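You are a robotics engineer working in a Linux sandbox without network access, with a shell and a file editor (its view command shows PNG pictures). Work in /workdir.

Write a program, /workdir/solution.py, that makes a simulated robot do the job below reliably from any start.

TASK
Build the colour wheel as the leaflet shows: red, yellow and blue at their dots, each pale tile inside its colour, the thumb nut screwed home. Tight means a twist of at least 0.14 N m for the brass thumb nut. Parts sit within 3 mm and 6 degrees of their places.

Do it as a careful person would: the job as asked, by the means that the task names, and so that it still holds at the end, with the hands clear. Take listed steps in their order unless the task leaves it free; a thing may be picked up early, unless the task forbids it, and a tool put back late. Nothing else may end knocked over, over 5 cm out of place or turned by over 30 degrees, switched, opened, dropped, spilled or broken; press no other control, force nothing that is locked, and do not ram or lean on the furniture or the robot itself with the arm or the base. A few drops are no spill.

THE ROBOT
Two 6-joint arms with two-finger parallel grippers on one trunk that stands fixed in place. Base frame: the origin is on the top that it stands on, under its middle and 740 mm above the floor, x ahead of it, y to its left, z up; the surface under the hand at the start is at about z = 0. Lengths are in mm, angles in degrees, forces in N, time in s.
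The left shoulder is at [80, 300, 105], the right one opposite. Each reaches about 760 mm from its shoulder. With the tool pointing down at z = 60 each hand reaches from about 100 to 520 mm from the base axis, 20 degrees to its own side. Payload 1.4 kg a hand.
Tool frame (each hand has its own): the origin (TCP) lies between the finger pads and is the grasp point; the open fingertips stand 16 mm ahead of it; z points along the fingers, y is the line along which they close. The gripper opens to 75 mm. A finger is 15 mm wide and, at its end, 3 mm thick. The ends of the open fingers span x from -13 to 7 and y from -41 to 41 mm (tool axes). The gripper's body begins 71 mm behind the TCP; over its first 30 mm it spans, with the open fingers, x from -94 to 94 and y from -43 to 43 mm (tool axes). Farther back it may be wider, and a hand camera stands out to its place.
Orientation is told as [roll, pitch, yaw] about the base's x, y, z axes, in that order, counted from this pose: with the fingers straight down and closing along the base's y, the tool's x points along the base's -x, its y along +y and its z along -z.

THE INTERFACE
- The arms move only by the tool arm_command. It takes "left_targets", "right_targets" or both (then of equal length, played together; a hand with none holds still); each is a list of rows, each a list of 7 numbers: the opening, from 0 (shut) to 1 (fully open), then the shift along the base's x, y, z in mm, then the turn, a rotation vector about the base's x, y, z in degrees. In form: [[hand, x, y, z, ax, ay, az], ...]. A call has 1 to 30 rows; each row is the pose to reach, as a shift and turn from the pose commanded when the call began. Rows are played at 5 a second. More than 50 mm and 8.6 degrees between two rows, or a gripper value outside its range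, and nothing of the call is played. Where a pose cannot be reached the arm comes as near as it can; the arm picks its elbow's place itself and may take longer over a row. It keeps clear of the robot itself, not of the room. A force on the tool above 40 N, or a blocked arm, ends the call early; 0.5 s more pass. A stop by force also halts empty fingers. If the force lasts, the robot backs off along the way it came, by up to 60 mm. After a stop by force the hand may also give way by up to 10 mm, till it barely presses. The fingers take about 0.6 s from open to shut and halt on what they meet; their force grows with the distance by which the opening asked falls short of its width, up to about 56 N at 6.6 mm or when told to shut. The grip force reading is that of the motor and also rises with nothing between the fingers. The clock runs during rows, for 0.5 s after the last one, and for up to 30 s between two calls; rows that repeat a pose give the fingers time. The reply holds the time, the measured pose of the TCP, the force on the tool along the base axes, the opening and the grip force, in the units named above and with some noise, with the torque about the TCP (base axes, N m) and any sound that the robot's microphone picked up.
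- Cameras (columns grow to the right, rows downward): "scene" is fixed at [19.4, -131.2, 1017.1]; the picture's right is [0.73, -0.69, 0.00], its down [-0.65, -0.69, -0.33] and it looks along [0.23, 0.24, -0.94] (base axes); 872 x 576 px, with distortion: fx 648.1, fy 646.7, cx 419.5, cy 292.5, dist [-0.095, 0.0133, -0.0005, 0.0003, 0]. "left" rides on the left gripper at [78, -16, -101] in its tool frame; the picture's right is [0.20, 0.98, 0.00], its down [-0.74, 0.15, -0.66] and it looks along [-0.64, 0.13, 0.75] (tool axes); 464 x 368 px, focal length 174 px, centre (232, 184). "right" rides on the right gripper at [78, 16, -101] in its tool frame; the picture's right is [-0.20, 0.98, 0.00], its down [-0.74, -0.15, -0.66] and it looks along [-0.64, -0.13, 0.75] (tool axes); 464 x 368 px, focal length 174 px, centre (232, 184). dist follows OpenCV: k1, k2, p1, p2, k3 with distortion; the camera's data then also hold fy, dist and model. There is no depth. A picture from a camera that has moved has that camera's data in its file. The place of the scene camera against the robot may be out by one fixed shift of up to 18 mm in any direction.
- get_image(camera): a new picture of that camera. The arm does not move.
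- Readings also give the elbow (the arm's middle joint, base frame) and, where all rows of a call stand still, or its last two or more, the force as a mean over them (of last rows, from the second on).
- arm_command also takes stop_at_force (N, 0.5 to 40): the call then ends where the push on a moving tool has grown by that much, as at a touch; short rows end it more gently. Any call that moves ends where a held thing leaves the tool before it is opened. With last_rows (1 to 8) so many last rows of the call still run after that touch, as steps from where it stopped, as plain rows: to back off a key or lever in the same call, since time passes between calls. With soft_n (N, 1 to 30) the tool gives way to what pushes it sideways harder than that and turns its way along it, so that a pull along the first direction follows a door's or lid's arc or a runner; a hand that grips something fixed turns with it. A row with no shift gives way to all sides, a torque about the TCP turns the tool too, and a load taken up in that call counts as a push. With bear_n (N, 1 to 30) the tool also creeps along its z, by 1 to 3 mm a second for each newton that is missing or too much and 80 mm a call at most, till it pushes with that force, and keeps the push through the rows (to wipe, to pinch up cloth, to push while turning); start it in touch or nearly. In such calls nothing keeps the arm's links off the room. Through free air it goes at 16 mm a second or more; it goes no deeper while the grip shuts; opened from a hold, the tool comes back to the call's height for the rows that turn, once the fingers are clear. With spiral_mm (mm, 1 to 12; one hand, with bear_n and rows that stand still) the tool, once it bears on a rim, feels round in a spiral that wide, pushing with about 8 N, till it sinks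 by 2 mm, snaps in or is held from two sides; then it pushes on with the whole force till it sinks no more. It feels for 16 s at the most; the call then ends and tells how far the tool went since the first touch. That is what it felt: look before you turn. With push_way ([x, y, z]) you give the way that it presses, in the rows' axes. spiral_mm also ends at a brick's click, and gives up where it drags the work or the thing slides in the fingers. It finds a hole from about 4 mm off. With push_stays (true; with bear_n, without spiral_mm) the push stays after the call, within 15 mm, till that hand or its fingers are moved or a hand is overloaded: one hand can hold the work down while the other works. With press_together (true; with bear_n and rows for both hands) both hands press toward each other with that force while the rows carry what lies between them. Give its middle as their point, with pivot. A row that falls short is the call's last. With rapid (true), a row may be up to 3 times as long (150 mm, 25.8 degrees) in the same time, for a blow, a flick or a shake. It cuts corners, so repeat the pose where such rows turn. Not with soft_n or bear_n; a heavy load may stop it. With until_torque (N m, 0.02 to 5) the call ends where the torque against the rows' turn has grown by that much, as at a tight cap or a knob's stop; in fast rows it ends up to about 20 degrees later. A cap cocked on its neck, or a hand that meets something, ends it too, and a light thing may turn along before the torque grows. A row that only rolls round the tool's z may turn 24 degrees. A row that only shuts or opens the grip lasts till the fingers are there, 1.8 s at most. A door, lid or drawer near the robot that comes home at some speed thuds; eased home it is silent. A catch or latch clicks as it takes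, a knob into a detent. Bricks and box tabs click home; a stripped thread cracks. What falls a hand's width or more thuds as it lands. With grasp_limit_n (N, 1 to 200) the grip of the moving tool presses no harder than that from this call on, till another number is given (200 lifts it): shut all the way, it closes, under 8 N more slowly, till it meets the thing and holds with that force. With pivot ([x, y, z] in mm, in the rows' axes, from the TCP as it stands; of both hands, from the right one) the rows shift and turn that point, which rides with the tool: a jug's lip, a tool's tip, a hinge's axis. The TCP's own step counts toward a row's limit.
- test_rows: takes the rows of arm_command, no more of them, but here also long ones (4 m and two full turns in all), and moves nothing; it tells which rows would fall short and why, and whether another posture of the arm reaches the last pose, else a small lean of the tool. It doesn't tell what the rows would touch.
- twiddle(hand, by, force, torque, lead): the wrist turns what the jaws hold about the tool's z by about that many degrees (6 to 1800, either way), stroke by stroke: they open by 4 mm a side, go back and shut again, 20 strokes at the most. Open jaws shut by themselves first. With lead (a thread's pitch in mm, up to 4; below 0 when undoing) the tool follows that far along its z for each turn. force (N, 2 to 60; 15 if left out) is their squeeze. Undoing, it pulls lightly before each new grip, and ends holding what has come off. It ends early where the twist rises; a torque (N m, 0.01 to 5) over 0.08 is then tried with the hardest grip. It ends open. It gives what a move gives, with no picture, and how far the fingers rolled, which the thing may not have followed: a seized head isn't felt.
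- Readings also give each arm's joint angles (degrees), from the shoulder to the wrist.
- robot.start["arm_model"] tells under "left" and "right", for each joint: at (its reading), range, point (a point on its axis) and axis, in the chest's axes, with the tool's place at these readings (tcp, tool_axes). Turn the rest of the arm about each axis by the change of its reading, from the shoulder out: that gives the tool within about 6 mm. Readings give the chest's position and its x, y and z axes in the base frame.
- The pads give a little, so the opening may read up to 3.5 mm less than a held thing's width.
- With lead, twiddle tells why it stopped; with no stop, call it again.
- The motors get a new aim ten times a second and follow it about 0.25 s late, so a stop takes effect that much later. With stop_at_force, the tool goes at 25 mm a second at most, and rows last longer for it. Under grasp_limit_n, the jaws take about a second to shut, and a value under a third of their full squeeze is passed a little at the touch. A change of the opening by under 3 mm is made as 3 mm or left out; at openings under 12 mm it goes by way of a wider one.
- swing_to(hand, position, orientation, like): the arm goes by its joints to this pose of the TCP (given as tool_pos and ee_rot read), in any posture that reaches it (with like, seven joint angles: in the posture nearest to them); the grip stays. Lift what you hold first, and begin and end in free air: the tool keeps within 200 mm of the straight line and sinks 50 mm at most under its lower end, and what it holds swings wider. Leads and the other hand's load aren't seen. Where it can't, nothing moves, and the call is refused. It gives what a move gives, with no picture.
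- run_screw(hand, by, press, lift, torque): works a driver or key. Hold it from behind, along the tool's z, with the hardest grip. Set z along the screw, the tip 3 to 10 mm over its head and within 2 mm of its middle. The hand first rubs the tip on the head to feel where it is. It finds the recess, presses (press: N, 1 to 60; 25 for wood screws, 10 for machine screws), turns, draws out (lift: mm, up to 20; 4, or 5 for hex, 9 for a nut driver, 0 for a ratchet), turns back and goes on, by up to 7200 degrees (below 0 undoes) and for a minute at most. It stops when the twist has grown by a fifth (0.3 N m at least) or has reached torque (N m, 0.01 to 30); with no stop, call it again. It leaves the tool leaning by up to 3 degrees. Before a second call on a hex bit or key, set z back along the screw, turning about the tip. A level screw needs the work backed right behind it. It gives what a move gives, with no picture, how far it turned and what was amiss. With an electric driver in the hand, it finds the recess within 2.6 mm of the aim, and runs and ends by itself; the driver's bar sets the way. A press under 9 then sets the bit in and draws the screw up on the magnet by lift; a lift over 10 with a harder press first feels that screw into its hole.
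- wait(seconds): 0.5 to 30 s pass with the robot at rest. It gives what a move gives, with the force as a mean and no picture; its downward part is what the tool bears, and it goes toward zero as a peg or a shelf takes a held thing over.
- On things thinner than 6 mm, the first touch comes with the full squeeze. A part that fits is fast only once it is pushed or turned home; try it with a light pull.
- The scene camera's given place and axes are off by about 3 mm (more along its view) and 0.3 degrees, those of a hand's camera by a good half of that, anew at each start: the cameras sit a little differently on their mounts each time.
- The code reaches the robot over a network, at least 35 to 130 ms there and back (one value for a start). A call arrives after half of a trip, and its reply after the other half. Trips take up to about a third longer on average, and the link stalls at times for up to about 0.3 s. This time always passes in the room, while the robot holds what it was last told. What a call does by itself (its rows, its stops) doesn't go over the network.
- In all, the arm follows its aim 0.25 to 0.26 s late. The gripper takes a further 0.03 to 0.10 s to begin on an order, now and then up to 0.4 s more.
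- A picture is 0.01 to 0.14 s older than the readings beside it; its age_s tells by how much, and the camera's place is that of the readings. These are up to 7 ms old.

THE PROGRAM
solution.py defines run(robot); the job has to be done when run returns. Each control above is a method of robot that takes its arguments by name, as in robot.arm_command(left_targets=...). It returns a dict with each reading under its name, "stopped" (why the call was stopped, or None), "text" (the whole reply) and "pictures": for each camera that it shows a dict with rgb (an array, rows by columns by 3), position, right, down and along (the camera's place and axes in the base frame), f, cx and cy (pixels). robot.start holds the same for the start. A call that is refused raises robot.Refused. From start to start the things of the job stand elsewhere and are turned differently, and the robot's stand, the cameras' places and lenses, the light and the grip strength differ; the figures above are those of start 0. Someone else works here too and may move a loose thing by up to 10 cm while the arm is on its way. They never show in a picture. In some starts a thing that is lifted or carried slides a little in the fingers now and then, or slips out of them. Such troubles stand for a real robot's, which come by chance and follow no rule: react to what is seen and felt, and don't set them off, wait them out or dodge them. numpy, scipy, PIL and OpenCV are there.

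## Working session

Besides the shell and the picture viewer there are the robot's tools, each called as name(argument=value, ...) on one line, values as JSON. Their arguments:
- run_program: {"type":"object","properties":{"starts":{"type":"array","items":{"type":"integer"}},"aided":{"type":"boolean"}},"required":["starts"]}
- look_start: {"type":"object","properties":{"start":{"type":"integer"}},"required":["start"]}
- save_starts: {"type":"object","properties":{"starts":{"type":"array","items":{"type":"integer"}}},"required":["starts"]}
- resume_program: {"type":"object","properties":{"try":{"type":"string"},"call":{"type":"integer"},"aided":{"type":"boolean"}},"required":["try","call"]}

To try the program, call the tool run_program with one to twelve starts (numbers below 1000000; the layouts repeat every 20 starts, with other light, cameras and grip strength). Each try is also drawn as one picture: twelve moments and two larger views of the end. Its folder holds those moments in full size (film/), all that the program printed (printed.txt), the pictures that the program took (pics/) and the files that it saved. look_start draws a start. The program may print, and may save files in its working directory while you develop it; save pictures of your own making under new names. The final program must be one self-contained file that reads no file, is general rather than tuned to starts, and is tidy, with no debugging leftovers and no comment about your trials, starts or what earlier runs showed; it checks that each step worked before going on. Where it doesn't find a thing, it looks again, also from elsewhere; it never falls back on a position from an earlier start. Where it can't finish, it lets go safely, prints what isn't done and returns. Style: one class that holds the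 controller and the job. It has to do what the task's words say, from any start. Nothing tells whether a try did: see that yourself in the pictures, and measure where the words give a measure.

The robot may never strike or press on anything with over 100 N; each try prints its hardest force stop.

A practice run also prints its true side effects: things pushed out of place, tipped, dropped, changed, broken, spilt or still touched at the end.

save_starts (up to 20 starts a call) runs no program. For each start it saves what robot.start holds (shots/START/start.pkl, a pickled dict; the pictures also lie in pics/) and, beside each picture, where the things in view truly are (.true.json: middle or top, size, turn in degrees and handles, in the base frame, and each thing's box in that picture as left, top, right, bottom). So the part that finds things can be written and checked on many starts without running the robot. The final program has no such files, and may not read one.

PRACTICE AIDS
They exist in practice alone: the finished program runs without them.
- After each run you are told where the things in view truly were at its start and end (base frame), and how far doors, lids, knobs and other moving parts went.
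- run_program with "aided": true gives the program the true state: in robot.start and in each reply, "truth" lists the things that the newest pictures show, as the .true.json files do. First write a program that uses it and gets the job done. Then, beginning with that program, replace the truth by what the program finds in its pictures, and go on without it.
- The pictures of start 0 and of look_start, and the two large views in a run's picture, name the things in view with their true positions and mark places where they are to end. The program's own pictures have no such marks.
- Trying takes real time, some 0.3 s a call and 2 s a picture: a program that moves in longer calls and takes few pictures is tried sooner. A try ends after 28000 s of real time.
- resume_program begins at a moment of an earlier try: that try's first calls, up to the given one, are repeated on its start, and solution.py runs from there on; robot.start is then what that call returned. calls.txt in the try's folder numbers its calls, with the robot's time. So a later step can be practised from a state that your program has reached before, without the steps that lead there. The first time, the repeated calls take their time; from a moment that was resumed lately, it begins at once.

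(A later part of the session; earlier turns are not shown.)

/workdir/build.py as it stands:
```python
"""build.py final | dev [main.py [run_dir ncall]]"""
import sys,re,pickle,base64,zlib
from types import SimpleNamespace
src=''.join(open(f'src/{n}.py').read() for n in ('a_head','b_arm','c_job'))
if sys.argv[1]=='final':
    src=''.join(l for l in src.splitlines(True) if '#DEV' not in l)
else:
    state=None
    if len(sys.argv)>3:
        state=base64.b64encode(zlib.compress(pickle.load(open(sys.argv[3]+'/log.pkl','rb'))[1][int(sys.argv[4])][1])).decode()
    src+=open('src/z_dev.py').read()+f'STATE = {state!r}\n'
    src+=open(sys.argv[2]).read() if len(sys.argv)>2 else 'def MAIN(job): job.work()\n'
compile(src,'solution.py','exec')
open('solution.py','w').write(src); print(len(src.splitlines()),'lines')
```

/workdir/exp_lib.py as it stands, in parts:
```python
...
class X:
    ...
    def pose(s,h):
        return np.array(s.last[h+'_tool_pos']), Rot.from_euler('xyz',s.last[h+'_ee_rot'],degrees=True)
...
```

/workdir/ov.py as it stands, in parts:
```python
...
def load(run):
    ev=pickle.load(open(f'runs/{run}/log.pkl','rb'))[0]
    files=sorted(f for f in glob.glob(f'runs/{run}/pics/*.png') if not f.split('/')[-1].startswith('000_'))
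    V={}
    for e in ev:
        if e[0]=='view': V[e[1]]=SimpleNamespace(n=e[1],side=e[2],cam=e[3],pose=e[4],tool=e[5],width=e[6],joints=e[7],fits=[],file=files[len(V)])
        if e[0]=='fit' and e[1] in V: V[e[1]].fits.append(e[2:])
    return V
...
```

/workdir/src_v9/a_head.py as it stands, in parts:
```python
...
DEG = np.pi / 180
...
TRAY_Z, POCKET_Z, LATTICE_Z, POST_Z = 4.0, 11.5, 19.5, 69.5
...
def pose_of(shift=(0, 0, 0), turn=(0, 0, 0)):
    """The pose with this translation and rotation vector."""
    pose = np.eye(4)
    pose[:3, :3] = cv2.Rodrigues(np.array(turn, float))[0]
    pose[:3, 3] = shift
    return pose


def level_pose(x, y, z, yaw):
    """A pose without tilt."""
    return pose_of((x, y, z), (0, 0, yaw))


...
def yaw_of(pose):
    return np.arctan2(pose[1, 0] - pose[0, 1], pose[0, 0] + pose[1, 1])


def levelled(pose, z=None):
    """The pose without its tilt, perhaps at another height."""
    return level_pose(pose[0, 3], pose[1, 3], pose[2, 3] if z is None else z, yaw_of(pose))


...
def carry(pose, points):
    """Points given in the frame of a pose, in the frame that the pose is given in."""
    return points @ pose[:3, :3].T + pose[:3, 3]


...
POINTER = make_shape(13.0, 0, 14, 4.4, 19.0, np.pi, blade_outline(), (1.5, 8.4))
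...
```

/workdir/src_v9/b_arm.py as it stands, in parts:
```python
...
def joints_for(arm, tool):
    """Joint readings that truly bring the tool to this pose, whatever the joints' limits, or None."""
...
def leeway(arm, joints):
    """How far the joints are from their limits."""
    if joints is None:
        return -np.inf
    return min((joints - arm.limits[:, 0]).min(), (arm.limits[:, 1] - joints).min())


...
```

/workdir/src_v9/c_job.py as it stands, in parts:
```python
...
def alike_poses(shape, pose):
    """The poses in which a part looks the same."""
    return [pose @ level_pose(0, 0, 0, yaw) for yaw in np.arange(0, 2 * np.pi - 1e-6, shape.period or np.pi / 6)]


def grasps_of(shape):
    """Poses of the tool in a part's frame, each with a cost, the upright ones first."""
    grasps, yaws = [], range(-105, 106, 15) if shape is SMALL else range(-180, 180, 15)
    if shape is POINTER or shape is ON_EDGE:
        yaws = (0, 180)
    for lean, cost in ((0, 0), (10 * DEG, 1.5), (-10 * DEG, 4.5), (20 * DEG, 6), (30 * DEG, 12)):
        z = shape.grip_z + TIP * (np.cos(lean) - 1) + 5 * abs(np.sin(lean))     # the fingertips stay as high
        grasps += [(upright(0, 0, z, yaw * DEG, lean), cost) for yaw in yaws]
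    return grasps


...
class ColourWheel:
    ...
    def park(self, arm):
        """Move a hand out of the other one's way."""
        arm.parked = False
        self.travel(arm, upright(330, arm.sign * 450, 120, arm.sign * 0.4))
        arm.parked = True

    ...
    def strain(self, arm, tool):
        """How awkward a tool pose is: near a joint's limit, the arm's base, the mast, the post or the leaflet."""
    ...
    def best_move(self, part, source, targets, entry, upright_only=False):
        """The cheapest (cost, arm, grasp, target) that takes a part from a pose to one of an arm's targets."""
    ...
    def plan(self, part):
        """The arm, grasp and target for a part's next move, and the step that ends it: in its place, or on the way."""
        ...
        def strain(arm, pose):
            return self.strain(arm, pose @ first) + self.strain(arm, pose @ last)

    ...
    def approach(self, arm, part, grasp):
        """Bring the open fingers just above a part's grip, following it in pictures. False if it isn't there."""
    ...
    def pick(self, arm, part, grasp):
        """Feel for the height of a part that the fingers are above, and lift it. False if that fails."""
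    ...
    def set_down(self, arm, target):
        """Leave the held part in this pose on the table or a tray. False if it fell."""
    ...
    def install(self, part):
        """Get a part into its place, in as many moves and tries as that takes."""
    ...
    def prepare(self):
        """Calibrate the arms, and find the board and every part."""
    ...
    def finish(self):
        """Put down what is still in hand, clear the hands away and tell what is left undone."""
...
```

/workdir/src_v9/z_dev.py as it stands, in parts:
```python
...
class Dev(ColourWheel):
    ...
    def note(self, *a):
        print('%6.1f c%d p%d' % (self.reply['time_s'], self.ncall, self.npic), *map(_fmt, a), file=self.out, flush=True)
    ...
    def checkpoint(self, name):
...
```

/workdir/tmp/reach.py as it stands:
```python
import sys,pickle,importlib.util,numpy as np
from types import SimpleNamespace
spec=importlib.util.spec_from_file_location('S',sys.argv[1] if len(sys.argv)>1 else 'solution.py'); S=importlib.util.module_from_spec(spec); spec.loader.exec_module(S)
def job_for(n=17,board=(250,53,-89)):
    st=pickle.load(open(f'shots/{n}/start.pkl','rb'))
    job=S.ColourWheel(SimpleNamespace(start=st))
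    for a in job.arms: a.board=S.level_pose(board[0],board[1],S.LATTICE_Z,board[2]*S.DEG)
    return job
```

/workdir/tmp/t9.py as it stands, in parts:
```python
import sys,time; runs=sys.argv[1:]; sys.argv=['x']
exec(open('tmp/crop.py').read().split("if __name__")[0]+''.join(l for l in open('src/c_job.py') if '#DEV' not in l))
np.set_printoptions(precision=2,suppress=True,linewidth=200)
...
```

```bash
cd /workdir && cat > tmp/r2.py <<'E'
exec(open('tmp/reach.py').read())
from multiprocessing import Pool
job=job_for(17,(300,0,-89)); job.far=560
xs=np.arange(120,560,20); ys=np.arange(-500,-90,25)
def cell(a):
    name,x,y=a; shape=getattr(S,name); arm=job.arms[1]
    yaws=np.arange(0,shape.period-1e-6,np.pi/6 if name!='POINTER' else np.pi/12) if shape.period else [0]
    if name=='LARGE': yaws=[0]
    bad=0
    for yaw in yaws:
        src=S.level_pose(x,y,4,yaw)
        if not any(np.isfinite(job.strain(arm,src@g)) for g,c in S.grasps_of(shape)): bad+=1
    return bad
for name in ('POINTER','SMALL','LARGE','NUT'):
    with Pool(8) as p: r=np.array(p.map(cell,[(name,x,y) for x in xs for y in ys])).reshape(len(xs),-1)
    print(name,'   y:',' '.join('%3d'%abs(y) for y in ys))
    for x,row in zip(xs,r): print('   x %4d   '%x,' '.join('%3s'%(v or '.') for v in row))
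E
nproc; time OMP_NUM_THREADS=1 python3 tmp/r2.py
```

```text
2
POINTER    y: 500 475 450 425 400 375 350 325 300 275 250 225 200 175 150 125 100
   x  120      .   .   2   7   7   8   7   6   5   6   7   8   7   7   2   .   .
   x  140      .   .   .   7   7   7   7   7   7   7   7   7   7   7   .   .   .
   x  160      .   .   .   3   7   7   7   7   7   7   7   7   7   3   .   .   .
   x  180      .   .   .   .   5   7   6   7   7   7   6   7   5   .   .   .   .
   x  200      .   .   .   .   .   4   6   6   7   6   6   4   .   .   .   .   .
   x  220      .   .   .   .   .   .   .   2   4   2   .   .   .   .   .   .   .
   x  240      .   .   .   .   .   .   .   .   .   .   .   .   .   .   .   .   .
   x  260      .   .   .   .   .   .   .   .   .   .   .   .   .   .   .   .   .
   x  280      .   .   .   .   .   .   .   .   .   .   .   .   .   .   .   .   .
   x  300      .   .   .   .   .   .   .   .   .   .   .   .   .   .   .   .   .
   x  320      .   .   .   .   .   .   .   .   .   .   .   .   .   .   .   .   .
   x  340      .   .   .   .   .   .   .   .   .   .   .   .   .   .   .   .   .
   x  360      .   .   .   .   .   .   .   .   .   .   .   .   .   .   .   .   .
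   x  380      .   .   .   .   .   .   .   .   .   .   .   .   .   .   .   .   .
   x  400      .   .   .   .   .   .   .   .   .   .   .   .   .   .   .   .   .
   x  420      .   .   .   .   .   .   .   .   .   .   .   .   .   .   .   .   .
   x  440      .   .   .   .   .   .   .   .   .   .   .   .   .   .   .   .   .
   x  460      .   .   .   .   .   .   .   .   .   .   .   .   .   .   .   .   .
   x  480      .   .   .   .   .   .   .   .   .   .   .   .   .   .   .   .   .
   x  500      .   .   .   .   .   .   .   .   .   .   .   .   .   .   .   .   .
   x  520      .   .   .   .   .   .   .   .   .   .   .   .   .   .   .   .   .
   x  540      2   1   .   .   .   .   .   .   .   .   .   .   .   .   .   1   2
SMALL    y: 500 475 450 425 400 375 350 325 300 275 250 225 200 175 150 125 100
   x  120      .   .   .   .   .   .   .   .   .   .   .   .   .   .   .   .   .
   x  140      .   .   .   .   .   .   .   .   .   .   .   .   .   .   .   .   .
   x  160      .   .   .   .   .   .   .   .   .   .   .   .   .   .   .   .   .
   x  180      .   .   .   .   .   .   .   .   .   .   .   .   .   .   .   .   .
   x  200      .   .   .   .   .   .   .   .   .   .   .   .   .   .   .   .   .
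   x  220      .   .   .   .   .   .   .   .   .   .   .   .   .   .   .   .   .
   x  240      .   .   .   .   .   .   .   .   .   .   .   .   .   .   .   .   .
   x  260      .   .   .   .   .   .   .   .   .   .   .   .   .   .   .   .   .
   x  280      .   .   .   .   .   .   .   .   .   .   .   .   .   .   .   .   .
   x  300      .   .   .   .   .   .   .   .   .   .   .   .   .   .   .   .   .
   x  320      .   .   .   .   .   .   .   .   .   .   .   .   .   .   .   .   .
   x  340      .   .   .   .   .   .   .   .   .   .   .   .   .   .   .   .   .
   x  360      .   .   .   .   .   .   .   .   .   .   .   .   .   .   .   .   .
   x  380      .   .   .   .   .   .   .   .   .   .   .   .   .   .   .   .   .
   x  400      .   .   .   .   .   .   .   .   .   .   .   .   .   .   .   .   .
   x  420      .   .   .   .   .   .   .   .   .   .   .   .   .   .   .   .   .
   x  440      .   .   .   .   .   .   .   .   .   .   .   .   .   .   .   .   .
   x  460      .   .   .   .   .   .   .   .   .   .   .   .   .   .   .   .   .
   x  480      .   .   .   .   .   .   .   .   .   .   .   .   .   .   .   .   .
   x  500      .   .   .   .   .   .   .   .   .   .   .   .   .   .   .   .   .
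   x  520      .   .   .   .   .   .   .   .   .   .   .   .   .   .   .   .   .
   x  540      .   .   .   .   .   .   .   .   .   .   .   .   .   .   .   .   .
LARGE    y: 500 475 450 425 400 375 350 325 300 275 250 225 200 175 150 125 100
   x  120      .   .   .   .   .   .   .   .   .   .   .   .   .   .   .   .   .
   x  140      .   .   .   .   .   .   .   .   .   .   .   .   .   .   .   .   .
   x  160      .   .   .   .   .   .   .   .   .   .   .   .   .   .   .   .   .
   x  180      .   .   .   .   .   .   .   .   .   .   .   .   .   .   .   .   .
   x  200      .   .   .   .   .   .   .   .   .   .   .   .   .   .   .   .   .
   x  220      .   .   .   .   .   .   .   .   .   .   .   .   .   .   .   .   .
   x  240      .   .   .   .   .   .   .   .   .   .   .   .   .   .   .   .   .
   x  260      .   .   .   .   .   .   .   .   .   .   .   .   .   .   .   .   .
   x  280      .   .   .   .   .   .   .   .   .   .   .   .   .   .   .   .   .
   x  300      .   .   .   .   .   .   .   .   .   .   .   .   .   .   .   .   .
   x  320      .   .   .   .   .   .   .   .   .   .   .   .   .   .   .   .   .
   x  340      .   .   .   .   .   .   .   .   .   .   .   .   .   .   .   .   .
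   x  360      .   .   .   .   .   .   .   .   .   .   .   .   .   .   .   .   .
   x  380      .   .   .   .   .   .   .   .   .   .   .   .   .   .   .   .   .
   x  400      .   .   .   .   .   .   .   .   .   .   .   .   .   .   .   .   .
   x  420      .   .   .   .   .   .   .   .   .   .   .   .   .   .   .   .   .
   x  440      .   .   .   .   .   .   .   .   .   .   .   .   .   .   .   .   .
   x  460      .   .   .   .   .   .   .   .   .   .   .   .   .   .   .   .   .
   x  480      .   .   .   .   .   .   .   .   .   .   .   .   .   .   .   .   .
   x  500      .   .   .   .   .   .   .   .   .   .   .   .   .   .   .   .   .
   x  520      .   .   .   .   .   .   .   .   .   .   .   .   .   .   .   .   .
   x  540      .   .   .   .   .   .   .   .   .   .   .   .   .   .   .   .   .
NUT    y: 500 475 450 425 400 375 350 325 300 275 250 225 200 175 150 125 100
   x  120      .   .   .   .   .   .   .   .   .   .   .   .   .   .   .   .   .
   x  140      .   .   .   .   .   .   .   .   .   .   .   .   .   .   .   .   .
   x  160      .   .   .   .   .   .   .   .   .   .   .   .   .   .   .   .   .
   x  180      .   .   .   .   .   .   .   .   .   .   .   .   .   .   .   .   .
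   x  200      .   .   .   .   .   .   .   .   .   .   .   .   .   .   .   .   .
   x  220      .   .   .   .   .   .   .   .   .   .   .   .   .   .   .   .   .
   x  240      .   .   .   .   .   .   .   .   .   .   .   .   .   .   .   .   .
   x  260      .   .   .   .   .   .   .   .   .   .   .   .   .   .   .   .   .
   x  280      .   .   .   .   .   .   .   .   .   .   .   .   .   .   .   .   .
   x  300      .   .   .   .   .   .   .   .   .   .   .   .   .   .   .   .   .
   x  320      .   .   .   .   .   .   .   .   .   .   .   .   .   .   .   .   .
   x  340      .   .   .   .   .   .   .   .   .   .   .   .   .   .   .   .   .
   x  360      .   .   .   .   .   .   .   .   .   .   .   .   .   .   .   .   .
   x  380      .   .   .   .   .   .   .   .   .   .   .   .   .   .   .   .   .
   x  400      .   .   .   .   .   .   .   .   .   .   .   .   .   .   .   .   .
   x  420      .   .   .   .   .   .   .   .   .   .   .   .   .   .   .   .   .
   x  440      .   .   .   .   .   .   .   .   .   .   .   .   .   .   .   .   .
   x  460      .   .   .   .   .   .   .   .   .   .   .   .   .   .   .   .   .
   x  480      .   .   .   .   .   .   .   .   .   .   .   .   .   .   .   .   .
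   x  500      .   .   .   .   .   .   .   .   .   .   .   .   .   .   .   .   .
   x  520      .   .   .   .   .   .   .   .   .   .   .   .   .   .   .   .   .
   x  540      .   .   .   .   .   .   .   .   .   .   .   .   .   .   .   .   .
real	0m47.183s
user	1m29.234s
sys	0m0.388s
```

```bash
cd /workdir && cat > tmp/moves.py <<'E'
import glob,pickle,numpy as np,sys,os
from types import SimpleNamespace
for f in sorted(glob.glob('runs/*/log.pkl')):
    try: L=pickle.load(open(f,'rb'))
    except Exception as e: continue
    if len(L)<3 or not L[2] or L[2][0] is None: continue
    last={}
    for k,T in enumerate(L[2]):
        if T is None: continue
        T=T.get('things',[]) if isinstance(T,dict) else T
        for t in T:
            if 'centre' not in t or 'foot_top_z' not in t: continue
            c=np.array(t['centre'][:2]); n=t['name']; z=t['foot_top_z'][0]
            if n=='tile tray' : continue
            if n in last:
                c0,z0,y0=last[n]
                d=np.linalg.norm(c-c0)
                if 12<d<110 and z0<6 and z<6 and 'nut' not in n: print(f[5:-8],k,n,c0,'->',c,'d %.0f'%d,'z',z0,z,'yaw',y0,t['yaw'])
            last[n]=(c,z,t['yaw'])
E
python3 tmp/moves.py | head -120
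```

```text
012_start27 6 small pale purple tile [321. 110.] -> [340. 132.] d 29 z 4.0 4.0 yaw 68.0 63.0
012_start30 114 black pointer [ 295. -390.] -> [ 351. -386.] d 56 z 4.0 4.0 yaw -95.0 -95.0
012_start36 38 large purple tile [ 443. -182.] -> [ 388. -168.] d 57 z 4.0 4.0 yaw 94.0 96.0
012_start38 6 small pale purple tile [309. 203.] -> [294. 246.] d 46 z 4.0 4.0 yaw 71.0 62.0
012_start39 26 small pale red tile [249. 212.] -> [254. 242.] d 30 z 4.0 4.0 yaw -61.0 -54.0
013_start22 24 small pale yellow tile [ 344. -230.] -> [ 364. -208.] d 30 z 4.0 4.0 yaw -163.0 -169.0
013_start29 34 small pale yellow tile [ 375. -318.] -> [ 392. -375.] d 59 z 4.0 4.0 yaw -175.0 -173.0
013_start33 6 small pale purple tile [323. 207.] -> [330. 258.] d 51 z 4.0 4.0 yaw 74.0 70.0
014_start49 8 large yellow tile [257. 322.] -> [255. 292.] d 30 z 4.0 4.0 yaw 79.0 79.0
028_start3001 38 tile and pointer tray [ 340. -280.] -> [ 324. -288.] d 18 z 0.0 0.0 yaw -85.0 -87.0
028_start3001 39 tile and pointer tray [ 324. -288.] -> [ 343. -296.] d 21 z 0.0 0.0 yaw -87.0 -83.0
028_start3001 41 tile and pointer tray [ 343. -295.] -> [ 331. -292.] d 12 z 0.0 0.0 yaw -83.0 -85.0
028_start3001 42 tile and pointer tray [ 331. -292.] -> [ 350. -300.] d 21 z 0.0 0.0 yaw -85.0 -81.0
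028_start3001 44 tile and pointer tray [ 350. -299.] -> [ 362. -289.] d 16 z 0.0 0.0 yaw -81.0 -80.0
028_start3001 47 tile and pointer tray [ 363. -278.] -> [ 352. -265.] d 17 z 0.0 0.0 yaw -79.0 -80.0
029_start3001 53 tile and pointer tray [ 348. -288.] -> [ 361. -295.] d 15 z 0.0 0.0 yaw -83.0 -82.0
029_start3001 59 tile and pointer tray [ 361. -295.] -> [ 373. -301.] d 13 z 0.0 0.0 yaw -82.0 -81.0
036_start508 9 large blue tile [350. 403.] -> [333. 362.] d 44 z 4.0 4.0 yaw -79.0 -78.0
036_start509 16 large red tile [ 348. -247.] -> [ 370. -267.] d 30 z 4.0 4.0 yaw -175.0 -173.0
036_start513 97 wooden spacer [457. 216.] -> [430. 299.] d 87 z 4.0 4.0 yaw -86.0 -88.0
036_start515 34 small pale yellow tile [ 394. -274.] -> [ 446. -271.] d 52 z 4.0 4.0 yaw -167.0 -146.0
036_start520 31 small pale red tile [266. 312.] -> [285. 347.] d 40 z 4.0 4.0 yaw -60.0 -57.0
037_start501 6 small pale green tile [370. 208.] -> [354. 252.] d 47 z 4.0 4.0 yaw -119.0 -131.0
037_start509 16 large red tile [ 348. -247.] -> [ 326. -201.] d 51 z 4.0 4.0 yaw -175.0 -176.0
037_start514 32 large red tile [ 297. -224.] -> [ 318. -246.] d 30 z 4.0 4.0 yaw -83.0 -84.0
039_start41010 16 large red tile [ 352. -242.] -> [ 322. -240.] d 30 z 4.0 4.0 yaw -87.0 -89.0
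039_start510 66 large orange tile [454. 331.] -> [371. 306.] d 87 z 4.0 4.0 yaw -102.0 -96.0
039_start615 20 large blue tile [331. 367.] -> [311. 324.] d 47 z 4.0 4.0 yaw -75.0 -78.0
```

```bash
cd /workdir && python3 - <<'E'
p='src/c_job.py'; s=open(p).read()
old='''    for lean, cost in ((0, 0), (10 * DEG, 1.5), (-10 * DEG, 4.5), (20 * DEG, 6), (30 * DEG, 12)):
'''
new='''    for lean, cost in zip(np.radians([0, 10, -10, 20, 30, -20, -30]), (0, 1.5, 4.5, 6, 12, 16, 22)):
'''
assert old in s
open(p,'w').write(s.replace(old,new))
E
python3 build.py final && cat > tmp/r3.py <<'E'
exec(open('tmp/reach.py').read())
import json,time,glob
from multiprocessing import Pool
def setup(n):
    T=json.load(open(sorted(glob.glob(f'shots/{n}/pics/*scene*.true.json'))[0]))
    T=T.get('things',T) if isinstance(T,dict) else T
    b=[t for t in T if 'board' in t['name']][0]
    job=job_for(n,(*b['centre'][:2],b['yaw']+90))
    job.homes=[np.array(t['centre'][:2]) for t in T if any(k in t['name'] for k in ('large','small','spacer','black','nut'))]
    job.far=sorted(x for x,_ in job.homes)[-2]+45
    for p in job.parts[:-2]: p.placed=True
    nut=[t for t in T if 'nut' in t['name']]
    if nut: job.nut.seen=SimpleNamespace(pose=S.level_pose(*nut[0]['centre'][:2],4,0))
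    ptr=[t for t in T if 'black' in t['name']]
    return job,b,ptr
def one(n):
    job,b,ptr=setup(n); out=[f"{n} board {b['centre'][:2]} ptr {ptr and ptr[0]['centre'][:2]}"]
    for x,y,yaw in ((213,-296,1),(200,-300,0),(185,-300,0),(200,-330,-10),(195,-260,20),(190,-300,40)):
        job.pointer.seen=SimpleNamespace(pose=S.level_pose(x,y,4,yaw*S.DEG)); t=time.time()
        try:
            arm,g,target,d=job.plan(job.pointer)
            out.append('%s lean %3.0f %s (%.0f,%.0f,%.0f)'%(arm.side[0],np.degrees(np.arcsin((g@S.DOWN)[2,0])),d.__name__[:3],*target[:2,3],S.yaw_of(target)/S.DEG))
        except RuntimeError as e: out.append('FAIL')
    return ' | '.join(out)
with Pool(2) as p:
    for l in p.imap(one,range(20)): print(l)
E
ls shots/0/pics; time OMP_NUM_THREADS=1 python3 tmp/r3.py
```

```text
1486 lines
000_left.json
000_left.png
000_left.true.json
000_right.json
000_right.png
000_right.true.json
000_scene.json
000_scene.png
000_scene.true.json
0 board [374.0, 117.0] ptr [300.0, -288.0] | r lean -10 set (210,10,-30) | r lean -30 ins (374,117,-59) | r lean -30 ins (374,117,-59) | r lean -30 ins (374,117,-59) | r lean -30 ins (374,117,-59) | FAIL
1 board [339.0, -5.0] ptr [303.0, -380.0] | r lean -10 ins (339,-5,-61) | r lean -20 ins (339,-5,-61) | r lean -30 ins (339,-5,-61) | r lean -20 ins (339,-5,-61) | r lean -20 ins (339,-5,-61) | FAIL
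2 board [253.0, 106.0] ptr [267.0, -299.0] | r lean -10 set (160,-20,-30) | r lean -20 set (160,-20,-30) | r lean -30 set (160,-20,-30) | r lean -20 set (160,-20,-30) | r lean -20 set (160,-20,-30) | FAIL
3 board [335.0, -5.0] ptr [294.0, -375.0] | r lean -10 ins (335,-5,-58) | r lean -20 ins (335,-5,-58) | r lean -30 ins (335,-5,-58) | r lean -20 ins (335,-5,-58) | r lean -20 ins (335,-5,-58) | FAIL
4 board [349.0, 107.0] ptr [300.0, -292.0] | r lean -10 ins (349,107,-67) | r lean -20 ins (349,107,-67) | r lean -30 ins (349,107,-67) | r lean -20 ins (349,107,-67) | r lean -20 ins (349,107,-67) | FAIL
5 board [270.0, 17.0] ptr [242.0, -376.0] | r lean -10 ins (270,17,-61) | r lean -20 ins (270,17,-61) | r lean -30 ins (270,17,-61) | r lean -20 ins (270,17,-61) | r lean -20 ins (270,17,-61) | FAIL
6 board [268.0, 48.0] ptr [252.0, -340.0] | r lean -10 set (160,-60,-30) | r lean -20 set (160,-60,-30) | r lean -30 ins (268,48,-67) | r lean -20 set (160,-60,-30) | r lean -20 set (160,-60,-30) | FAIL
7 board [331.0, -102.0] ptr [303.0, -482.0] | r lean -10 ins (331,-102,-67) | r lean -20 ins (331,-102,-67) | r lean -30 ins (331,-102,-67) | r lean -20 ins (331,-102,-67) | r lean -20 ins (331,-102,-67) | FAIL
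8 board [323.0, 88.0] ptr [320.0, -272.0] | r lean -10 ins (323,88,-60) | r lean -20 ins (323,88,-60) | r lean -30 ins (323,88,-60) | r lean -20 ins (323,88,-60) | r lean -20 ins (323,88,-60) | FAIL
9 board [358.0, -6.0] ptr [286.0, -370.0] | r lean -10 ins (358,-6,-58) | r lean -20 ins (358,-6,-58) | r lean -30 ins (358,-6,-58) | r lean -20 ins (358,-6,-58) | r lean -20 ins (358,-6,-58) | FAIL
10 board [313.0, 4.0] ptr [295.0, -390.0] | r lean -10 ins (313,4,-56) | r lean -20 ins (313,4,-56) | r lean -30 ins (313,4,-56) | r lean -20 ins (313,4,-56) | r lean -20 ins (313,4,-56) | FAIL
11 board [351.0, -52.0] ptr [305.0, -435.0] | r lean -10 ins (351,-52,-55) | r lean -20 ins (351,-52,-55) | r lean -30 ins (351,-52,-55) | r lean -20 ins (351,-52,-55) | r lean -20 ins (351,-52,-55) | FAIL
12 board [362.0, 59.0] ptr [318.0, -313.0] | r lean -10 ins (362,59,-54) | r lean -20 ins (362,59,-54) | r lean -30 ins (362,59,-54) | r lean -20 ins (362,59,-54) | r lean -20 ins (362,59,-54) | FAIL
13 board [343.0, -2.0] ptr [307.0, -395.0] | r lean -10 ins (343,-2,-62) | r lean -20 ins (343,-2,-62) | r lean -30 ins (343,-2,-62) | r lean -20 ins (343,-2,-62) | r lean -20 ins (343,-2,-62) | FAIL
14 board [294.0, -2.0] ptr [250.0, -375.0] | r lean -10 ins (294,-2,-53) | r lean -20 ins (294,-2,-53) | r lean -30 ins (294,-2,-53) | r lean -20 ins (294,-2,-53) | r lean -20 ins (294,-2,-53) | FAIL
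15 board [374.0, 45.0] ptr [313.0, -338.0] | r lean -10 set (190,-10,-30) | r lean -20 set (190,-10,-30) | r lean -30 set (190,-10,-30) | r lean -20 set (190,-10,-30) | r lean -20 set (190,-10,-30) | FAIL
16 board [298.0, 50.0] ptr [292.0, -327.0] | r lean -10 set (160,-40,-30) | r lean -20 set (160,-40,-30) | r lean -30 set (160,-40,-30) | r lean -20 set (160,-40,-30) | r lean -20 set (160,-40,-30) | FAIL
17 board [250.0, 53.0] ptr [235.0, -323.0] | r lean -10 ins (250,53,-59) | r lean -20 ins (250,53,-59) | r lean -30 ins (250,53,-59) | r lean -20 ins (250,53,-59) | r lean -20 ins (250,53,-59) | FAIL
18 board [309.0, 3.0] ptr [315.0, -400.0] | r lean -10 ins (309,3,-63) | r lean -20 ins (309,3,-63) | r lean -30 ins (309,3,-63) | r lean -20 ins (309,3,-63) | r lean -20 ins (309,3,-63) | FAIL
19 board [305.0, 2.0] ptr [320.0, -372.0] | r lean -10 ins (305,2,-52) | r lean -20 ins (305,2,-52) | r lean -30 ins (305,2,-52) | r lean -20 ins (305,2,-52) | r lean -20 ins (305,2,-52) | FAIL
real	1m31.094s
user	2m52.141s
sys	0m0.439s
```

```bash
cd /workdir && cat > tmp/r4.py <<'E'
exec(open('tmp/reach.py').read())
from multiprocessing import Pool
job=job_for(17,(300,0,-89)); job.far=560
xs=np.arange(160,250,10); ys=np.arange(-420,-170,20)
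def cell(a):
    x,y=a; arm=job.arms[1]; bad=[]
    for yaw in np.arange(-90,90,10):
        if x-72*np.cos(yaw*S.DEG)<135: continue
        src=S.level_pose(x,y,4,yaw*S.DEG)
        if not any(np.isfinite(job.strain(arm,src@g)) for g,c in S.grasps_of(S.POINTER)): bad.append(int(yaw))
    return bad
with Pool(2) as p: r=p.map(cell,[(x,y) for x in xs for y in ys])
for (x,y),b in zip([(x,y) for x in xs for y in ys],r):
    if b: print(x,y,b)
arm=job.arms[1]
src=S.level_pose(200,-300,4,40*S.DEG)
for g,c in S.grasps_of(S.POINTER):
    t=src@g; corners=S.carry(t,S.BODY); j=S.joints_for(arm,t)
    print(c, round(S.yaw_of(t@S.DOWN)/S.DEG), 'from_base %.0f'%np.linalg.norm(corners[:,:2]-arm.points[0,:2],axis=1).min(), 'leeway %.1f'%(S.leeway(arm,j)/S.DEG), None if j is None else np.round(j/S.DEG))
E
OMP_NUM_THREADS=1 python3 tmp/r4.py
```

```text
160 -380 [-90, -80, -70]
160 -360 [-80, -70]
160 -340 [-70]
160 -260 [70]
160 -240 [70, 80]
160 -220 [-90, 70, 80]
170 -360 [-80, -70]
170 -340 [-70]
170 -260 [70]
170 -240 [70, 80]
180 -340 [-70, -60]
180 -320 [-60]
180 -280 [60]
180 -260 [60, 70]
190 -320 [-50]
190 -300 [-50, 50]
190 -280 [50]
0 40 from_base 56 leeway 32.1 [  9. -17. 143.  54.  90. -31.]
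0 -140 from_base 49 leeway -7.1 [-15. -36. 153.  64.  90. 125.]
1.5 40 from_base 55 leeway 27.5 [  4. -27. 148.  52.  84. -36.]
1.5 -140 from_base 54 leeway -18.4 [ -4. -28. 148.  67.  97. 136.]
4.5 40 from_base 62 leeway 29.7 [ 13.  -7. 138.  58.  94. -26.]
4.5 -140 from_base 47 leeway 6.4 [-29. -42. 157.  61.  81. 112.]
6 40 from_base 56 leeway 23.1 [ -4. -37. 152.  50.  76. -43.]
6 -140 from_base 64 leeway -27.5 [  4. -18. 143.  72. 102. 145.]
12 40 from_base 57 leeway 19.2 [-15. -44. 156.  50.  66. -51.]
12 -140 from_base 77 leeway -34.9 [  9.  -8. 138.  77. 105. 153.]
16 40 from_base 73 leeway 25.3 [ 16.   3. 133.  63.  98. -22.]
16 -140 from_base 47 leeway 14.9 [-44. -42. 160.  60.  70.  96.]
22 40 from_base 88 leeway 20.5 [ 19.  13. 128.  67. 101. -19.]
22 -140 from_base 48 leeway 12.1 [-59. -36. 163.  58.  60.  80.]
```

```bash
cd /workdir && python3 build.py dev && cat tmp/nl.sh
```

```text
1639 lines
#!/bin/bash
# nl.sh run : the nut's story
grep -v "ease miss\|nut turned\| board \|lineup\| grip \|posture?" runs/$1/notes.txt | sed -e "s/'name': 'brass thumb nut', //" | cut -c1-200
```

run_program(starts=[50517], aided=false)

```text
start 50517: the program ran to its end; ended at 1202 s after 579 calls; force stops 0; side effects: none; picture: runs/041_start50517/film.png
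truly, at the start (base frame, mm): colour wheel board middle [250.0, 53.0, 34.0], turned -89.0 degrees; large red tile middle [293.0, -176.0, 18.0], turned -87.0 degrees; large orange tile middle [383.0, 366.0, 18.0], turned -101.0 degrees; large yellow tile middle [203.0, 364.0, 18.0], turned 81.0 degrees; large green tile middle [196.0, -166.0, 18.0], turned -101.0 degrees; large blue tile middle [289.0, 361.0, 18.0], turned -75.0 degrees; large purple tile middle [393.0, -186.0, 18.0], turned 91.0 degrees; small pale red tile middle [198.0, 243.0, 18.0], turned -59.0 degrees; small pale orange tile middle [255.0, -267.0, 18.0], turned 0.0 degrees; small pale yellow tile middle [325.0, -272.0, 18.0], turned -175.0 degrees; small pale green tile middle [330.0, 249.0, 18.0], turned -109.0 degrees; small pale blue tile middle [185.0, -261.0, 18.0], turned -25.0 degrees; small pale purple tile middle [265.0, 243.0, 18.0], turned 71.0 degrees; wooden spacer middle [399.0, 245.0, 16.0], turned -89.0 degrees; black pointer middle [235.0, -323.0, 11.0], turned -95.0 degrees; brass thumb nut middle [383.0, -316.0, 11.0], turned 85.0 degrees
truly, at the end (base frame, mm): colour wheel board middle [250.0, 53.0, 34.0], turned -89.0 degrees; large red tile middle [325.0, 53.0, 25.0], turned -89.0 degrees; large orange tile middle [288.0, -11.0, 25.0], turned -149.0 degrees; large yellow tile middle [214.0, -13.0, 25.0], turned 150.0 degrees; large green tile middle [175.0, 51.0, 25.0], turned 91.0 degrees; large blue tile middle [212.0, 116.0, 25.0], turned 31.0 degrees; large purple tile middle [286.0, 117.0, 25.0], turned -29.0 degrees; small pale red tile middle [287.0, 54.0, 25.0], turned -89.0 degrees; small pale orange tile middle [269.0, 21.0, 25.0], turned -148.0 degrees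; small pale yellow tile middle [232.0, 20.0, 25.0], turned 151.0 degrees; small pale green tile middle [213.0, 53.0, 25.0], turned 91.0 degrees; small pale blue tile middle [231.0, 84.0, 25.0], turned 31.0 degrees; small pale purple tile middle [268.0, 85.0, 25.0], turned -29.0 degrees; wooden spacer middle [249.0, 53.0, 31.0], turned -149.0 degrees; black pointer middle [250.0, 52.0, 50.0], turned 31.0 degrees; brass thumb nut middle [250.0, 53.0, 65.0], turned 176.0 degrees
The colour wheel is built and its nut is tight.
time 1202.1 placed 15
```

```bash
cd /workdir && grep -n "pointer" runs/041_start50517/notes.txt | head; sed -n '/CHECKPOINT.*pointer/,/CHECKPOINT.*nut/p' runs/041_start50517/notes.txt | cut -c1-180 | head -60; cat tmp/g5.py
```

```text
53: 103.1 c44 p18   saw pointer 0.93 [231.81 -324.73 3.10] 175.16 [34.59 0.14 0.37 0.00] 1.37 
311: 688.5 c301 p99 CHECKPOINT before pointer
312: 688.5 c301 p99 PLAN pointer right cost 4.56 yaw 180.00 lean 0.00 relay False [250.46 54.14]
336: 742.1 c324 p106 SLIPPED pointer 26.00 [-0.44 -0.25 17.31 0.17 0.33 0.11]
338: 746.4 c325 p106 LOWERED pointer [-1.20 -0.77 -1.58 -0.32 0.33 0.01]
340: 749.3 c328 p107 seated pointer 0.74 117 [0.74 -0.03 -0.27 0.02 -0.10 -0.03] 0.00 
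 688.5 c301 p99 CHECKPOINT before pointer
 688.5 c301 p99 PLAN pointer right cost 4.56 yaw 180.00 lean 0.00 relay False [250.46 54.14]
 701.1 c305 p100 refit 0.90 117 [-2.00 -1.82 -2.08] z 1.04 tilt 0.65 [25.41 0.24 0.35 0.00] 0.71
 705.0 c306 p100 ease miss [-0.70 -0.06 0.19 -0.00 0.23 0.10] F [-0.90 0.80 0.70]
 705.0 c307 p101 refit 0.95 117 [-0.30 0.39 -0.25] z 0.79 tilt 0.30 [32.61 0.28 0.29 0.00] 0.00
 708.0 c308 p101 ease miss [1.23 0.73 8.66 -0.19 -0.15 -0.21] F [-0.30 0.30 9.30]
 710.8 c309 p101 ease miss [-0.59 0.55 0.08 -0.01 0.13 0.29] F [0.20 -0.60 -0.20]
 713.7 c311 p101 shut 24.80 touched True z 2.45 seen 0.79 off [-0.78 0.27 -0.10]
 715.4 c313 p102 grip 0.86 96 change [0.69 0.20 -0.33 0.16 -0.18 -0.06] at [-0.10 -0.19 19.44] loose 0.88 [-1.57 -0.45 21.69] [-0.13 -0.01 0.02] true None
 723.3 c316 p103 grip 0.72 96 change [-0.40 0.22 -0.28 0.10 -0.49 -0.02] at [-1.19 -0.23 19.38] loose 0.81 [-2.23 -0.52 21.74] [0.16 2.15 0.22] true None
 723.3 c316 p103 board 0.95 156 [249.66 52.65 20.49] [0.12 -0.04 0.79]
 723.3 c316 p103 lineup [-0.52 1.98 16.00 -0.14 -0.13 -0.94]
 726.7 c317 p103 ease miss [0.43 -0.10 -1.24 -0.29 0.14 0.02] F [0.10 -0.20 -0.40]
 726.7 c318 p104 grip 0.82 94 change [0.90 0.04 -0.12 -0.06 -0.24 -0.09] at [0.11 -0.03 19.23] loose 0.76 [-0.68 -0.13 19.76] [-0.11 3.21 0.43] true None
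 726.7 c318 p104 board 0.97 151 [251.17 52.56 20.64] [0.11 0.05 0.51]
 726.7 c318 p104 lineup [1.62 -1.51 -1.22 -0.38 0.08 0.31]
 729.8 c319 p104 ease miss [0.40 -0.86 -0.00 0.01 0.05 0.04] F [-1.30 -1.90 -0.90]
 729.8 c320 p105 grip 0.78 95 change [0.88 0.08 -0.19 -0.03 -0.26 -0.10] at [0.09 -0.08 19.29] loose 0.78 [-0.90 -0.18 20.22] [-0.37 3.03 0.42] true None
 729.8 c320 p105 board 0.99 145 [250.63 52.41 20.51] [0.06 0.07 0.57]
 729.8 c320 p105 lineup [1.87 0.08 -0.19 -0.00 0.09 0.01]
 732.8 c321 p105 ease miss [0.04 -0.17 -1.71 -0.01 0.06 -0.13] F [0.10 0.70 0.10]
 732.8 c322 p106 grip 0.79 95 change [0.89 0.08 -0.18 -0.03 -0.27 -0.08] at [0.11 -0.08 19.29] loose 0.79 [-0.72 -0.26 20.82] [-0.42 0.98 0.16] true None
 732.8 c322 p106 board 0.99 143 [250.91 52.83 20.69] [0.04 0.09 0.53]
 732.8 c322 p106 lineup [1.06 -1.04 -1.93 -0.01 0.11 -0.01]
 742.1 c324 p106 ease miss [-0.43 0.13 1.31 0.37 0.02 0.11] F [0.10 -0.10 0.10]
 742.1 c324 p106 SLIPPED pointer 26.00 [-0.44 -0.25 17.31 0.17 0.33 0.11]
 746.4 c325 p106 ease miss [-1.13 0.61 -1.58 0.12 0.45 0.01] F [-1.20 -1.30 0.50]
 746.4 c325 p106 LOWERED pointer [-1.20 -0.77 -1.58 -0.32 0.33 0.01]
 749.3 c328 p107 board 0.97 154 [250.62 52.40 20.88] [0.17 0.00 0.53]
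 749.3 c328 p107 seated pointer 0.74 117 [0.74 -0.03 -0.27 0.02 -0.10 -0.03] 0.00 
 749.3 c328 p107 CHECKPOINT before thumb nut
def nut_truth(job):
    T = job.robot.truth or []
    T = T.get('things', []) if isinstance(T, dict) else T
    return next((t for t in T if 'nut' in t['name']), None)
def MAIN(job, rounds=2):
    nut = job.nut; real = job.insert; rng = np.random.default_rng(int(abs(job.robot.start['left_tool_pos'][0] * 997 + job.robot.start['right_tool_pos'][2] * 7919))); done = [0]
    def insert(arm, target):
        if job.held is not nut or nut.shape is not NUT: return real(arm, target)
        job.note('ARRIVED', str(nut_truth(job)))
        if done[0] >= rounds: return real(arm, target)
        done[0] += 1
        here = job.tool(arm); goal = job.hand_for(target @ entry_of(nut))
        share = rng.uniform(0, 1) ** 1.5
        xy = here[:2, 3] + share * (goal[:2, 3] - here[:2, 3])
        heading = bearing(arm, level_pose(*xy, 0, 0))
        for _ in range(50):
            pose = upright(*xy, 0, heading + rng.uniform(-1.5, 1.5), rng.uniform(0, 25) * DEG)
            pose = at_height(pose, job.cruising_height(arm, pose) + rng.uniform(0, 10))
            if job.strain(arm, pose) < 3: break
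        job.travel(arm, pose)
        job.note('DROP', done[0], pose[:3, 3], tilt_of(pose) / DEG)
        job.set_jaws(arm, 45); job.set_jaws(arm, 0); job.let_go(arm)
        job.checkpoint('dropped')
        return False
    job.insert = insert
    job.work()
```

```bash
cd /workdir && cat > tmp/g6.py <<'E'
def MAIN(job):
    global grasps_of
    usual = grasps_of; p = job.pointer
    job.prepare()
    for part in job.parts[:-2]: job.install(part)
    job.checkpoint('before test')
    k = int(abs(job.robot.start['left_tool_pos'][0] * 10 + job.robot.start['right_tool_pos'][2] * 10)) % 2
    def only(leans):
        def f(shape):
            G = usual(shape)
            return [(g, 0) for g, c in G if c in leans] if shape is POINTER else G
        return f
    edge = min(x for x, y in job.homes if y < job.arms[0].board[1, 3]) - 45
    y0 = p.seen.pose[1, 3]
    spot = level_pose(edge + 78, np.clip(-300, y0 + 25, y0 + 140), TRAY_Z, (0, 15)[k] * DEG)
    grasps_of = only((16, 22))
    cost, arm, grasp, target = job.best_move(p, levelled(p.seen.pose), lambda arm: alike_poses(POINTER, spot), pose_of((0, 0, 15)))
    job.note('TEST move', cost, spot[:3, 3])
    if arm: job.note('TEST moved', job.approach(arm, p, grasp) and job.pick(arm, p, grasp) and job.set_down(arm, target))
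    job.park(job.arms[1]); p.seen = None
    grasps_of = only([(16, 22), (22,)][k])
    job.install(p)
    grasps_of = usual
    job.install(job.nut)
    job.finish()
E
python3 build.py dev tmp/g6.py
```

```text
1663 lines
```

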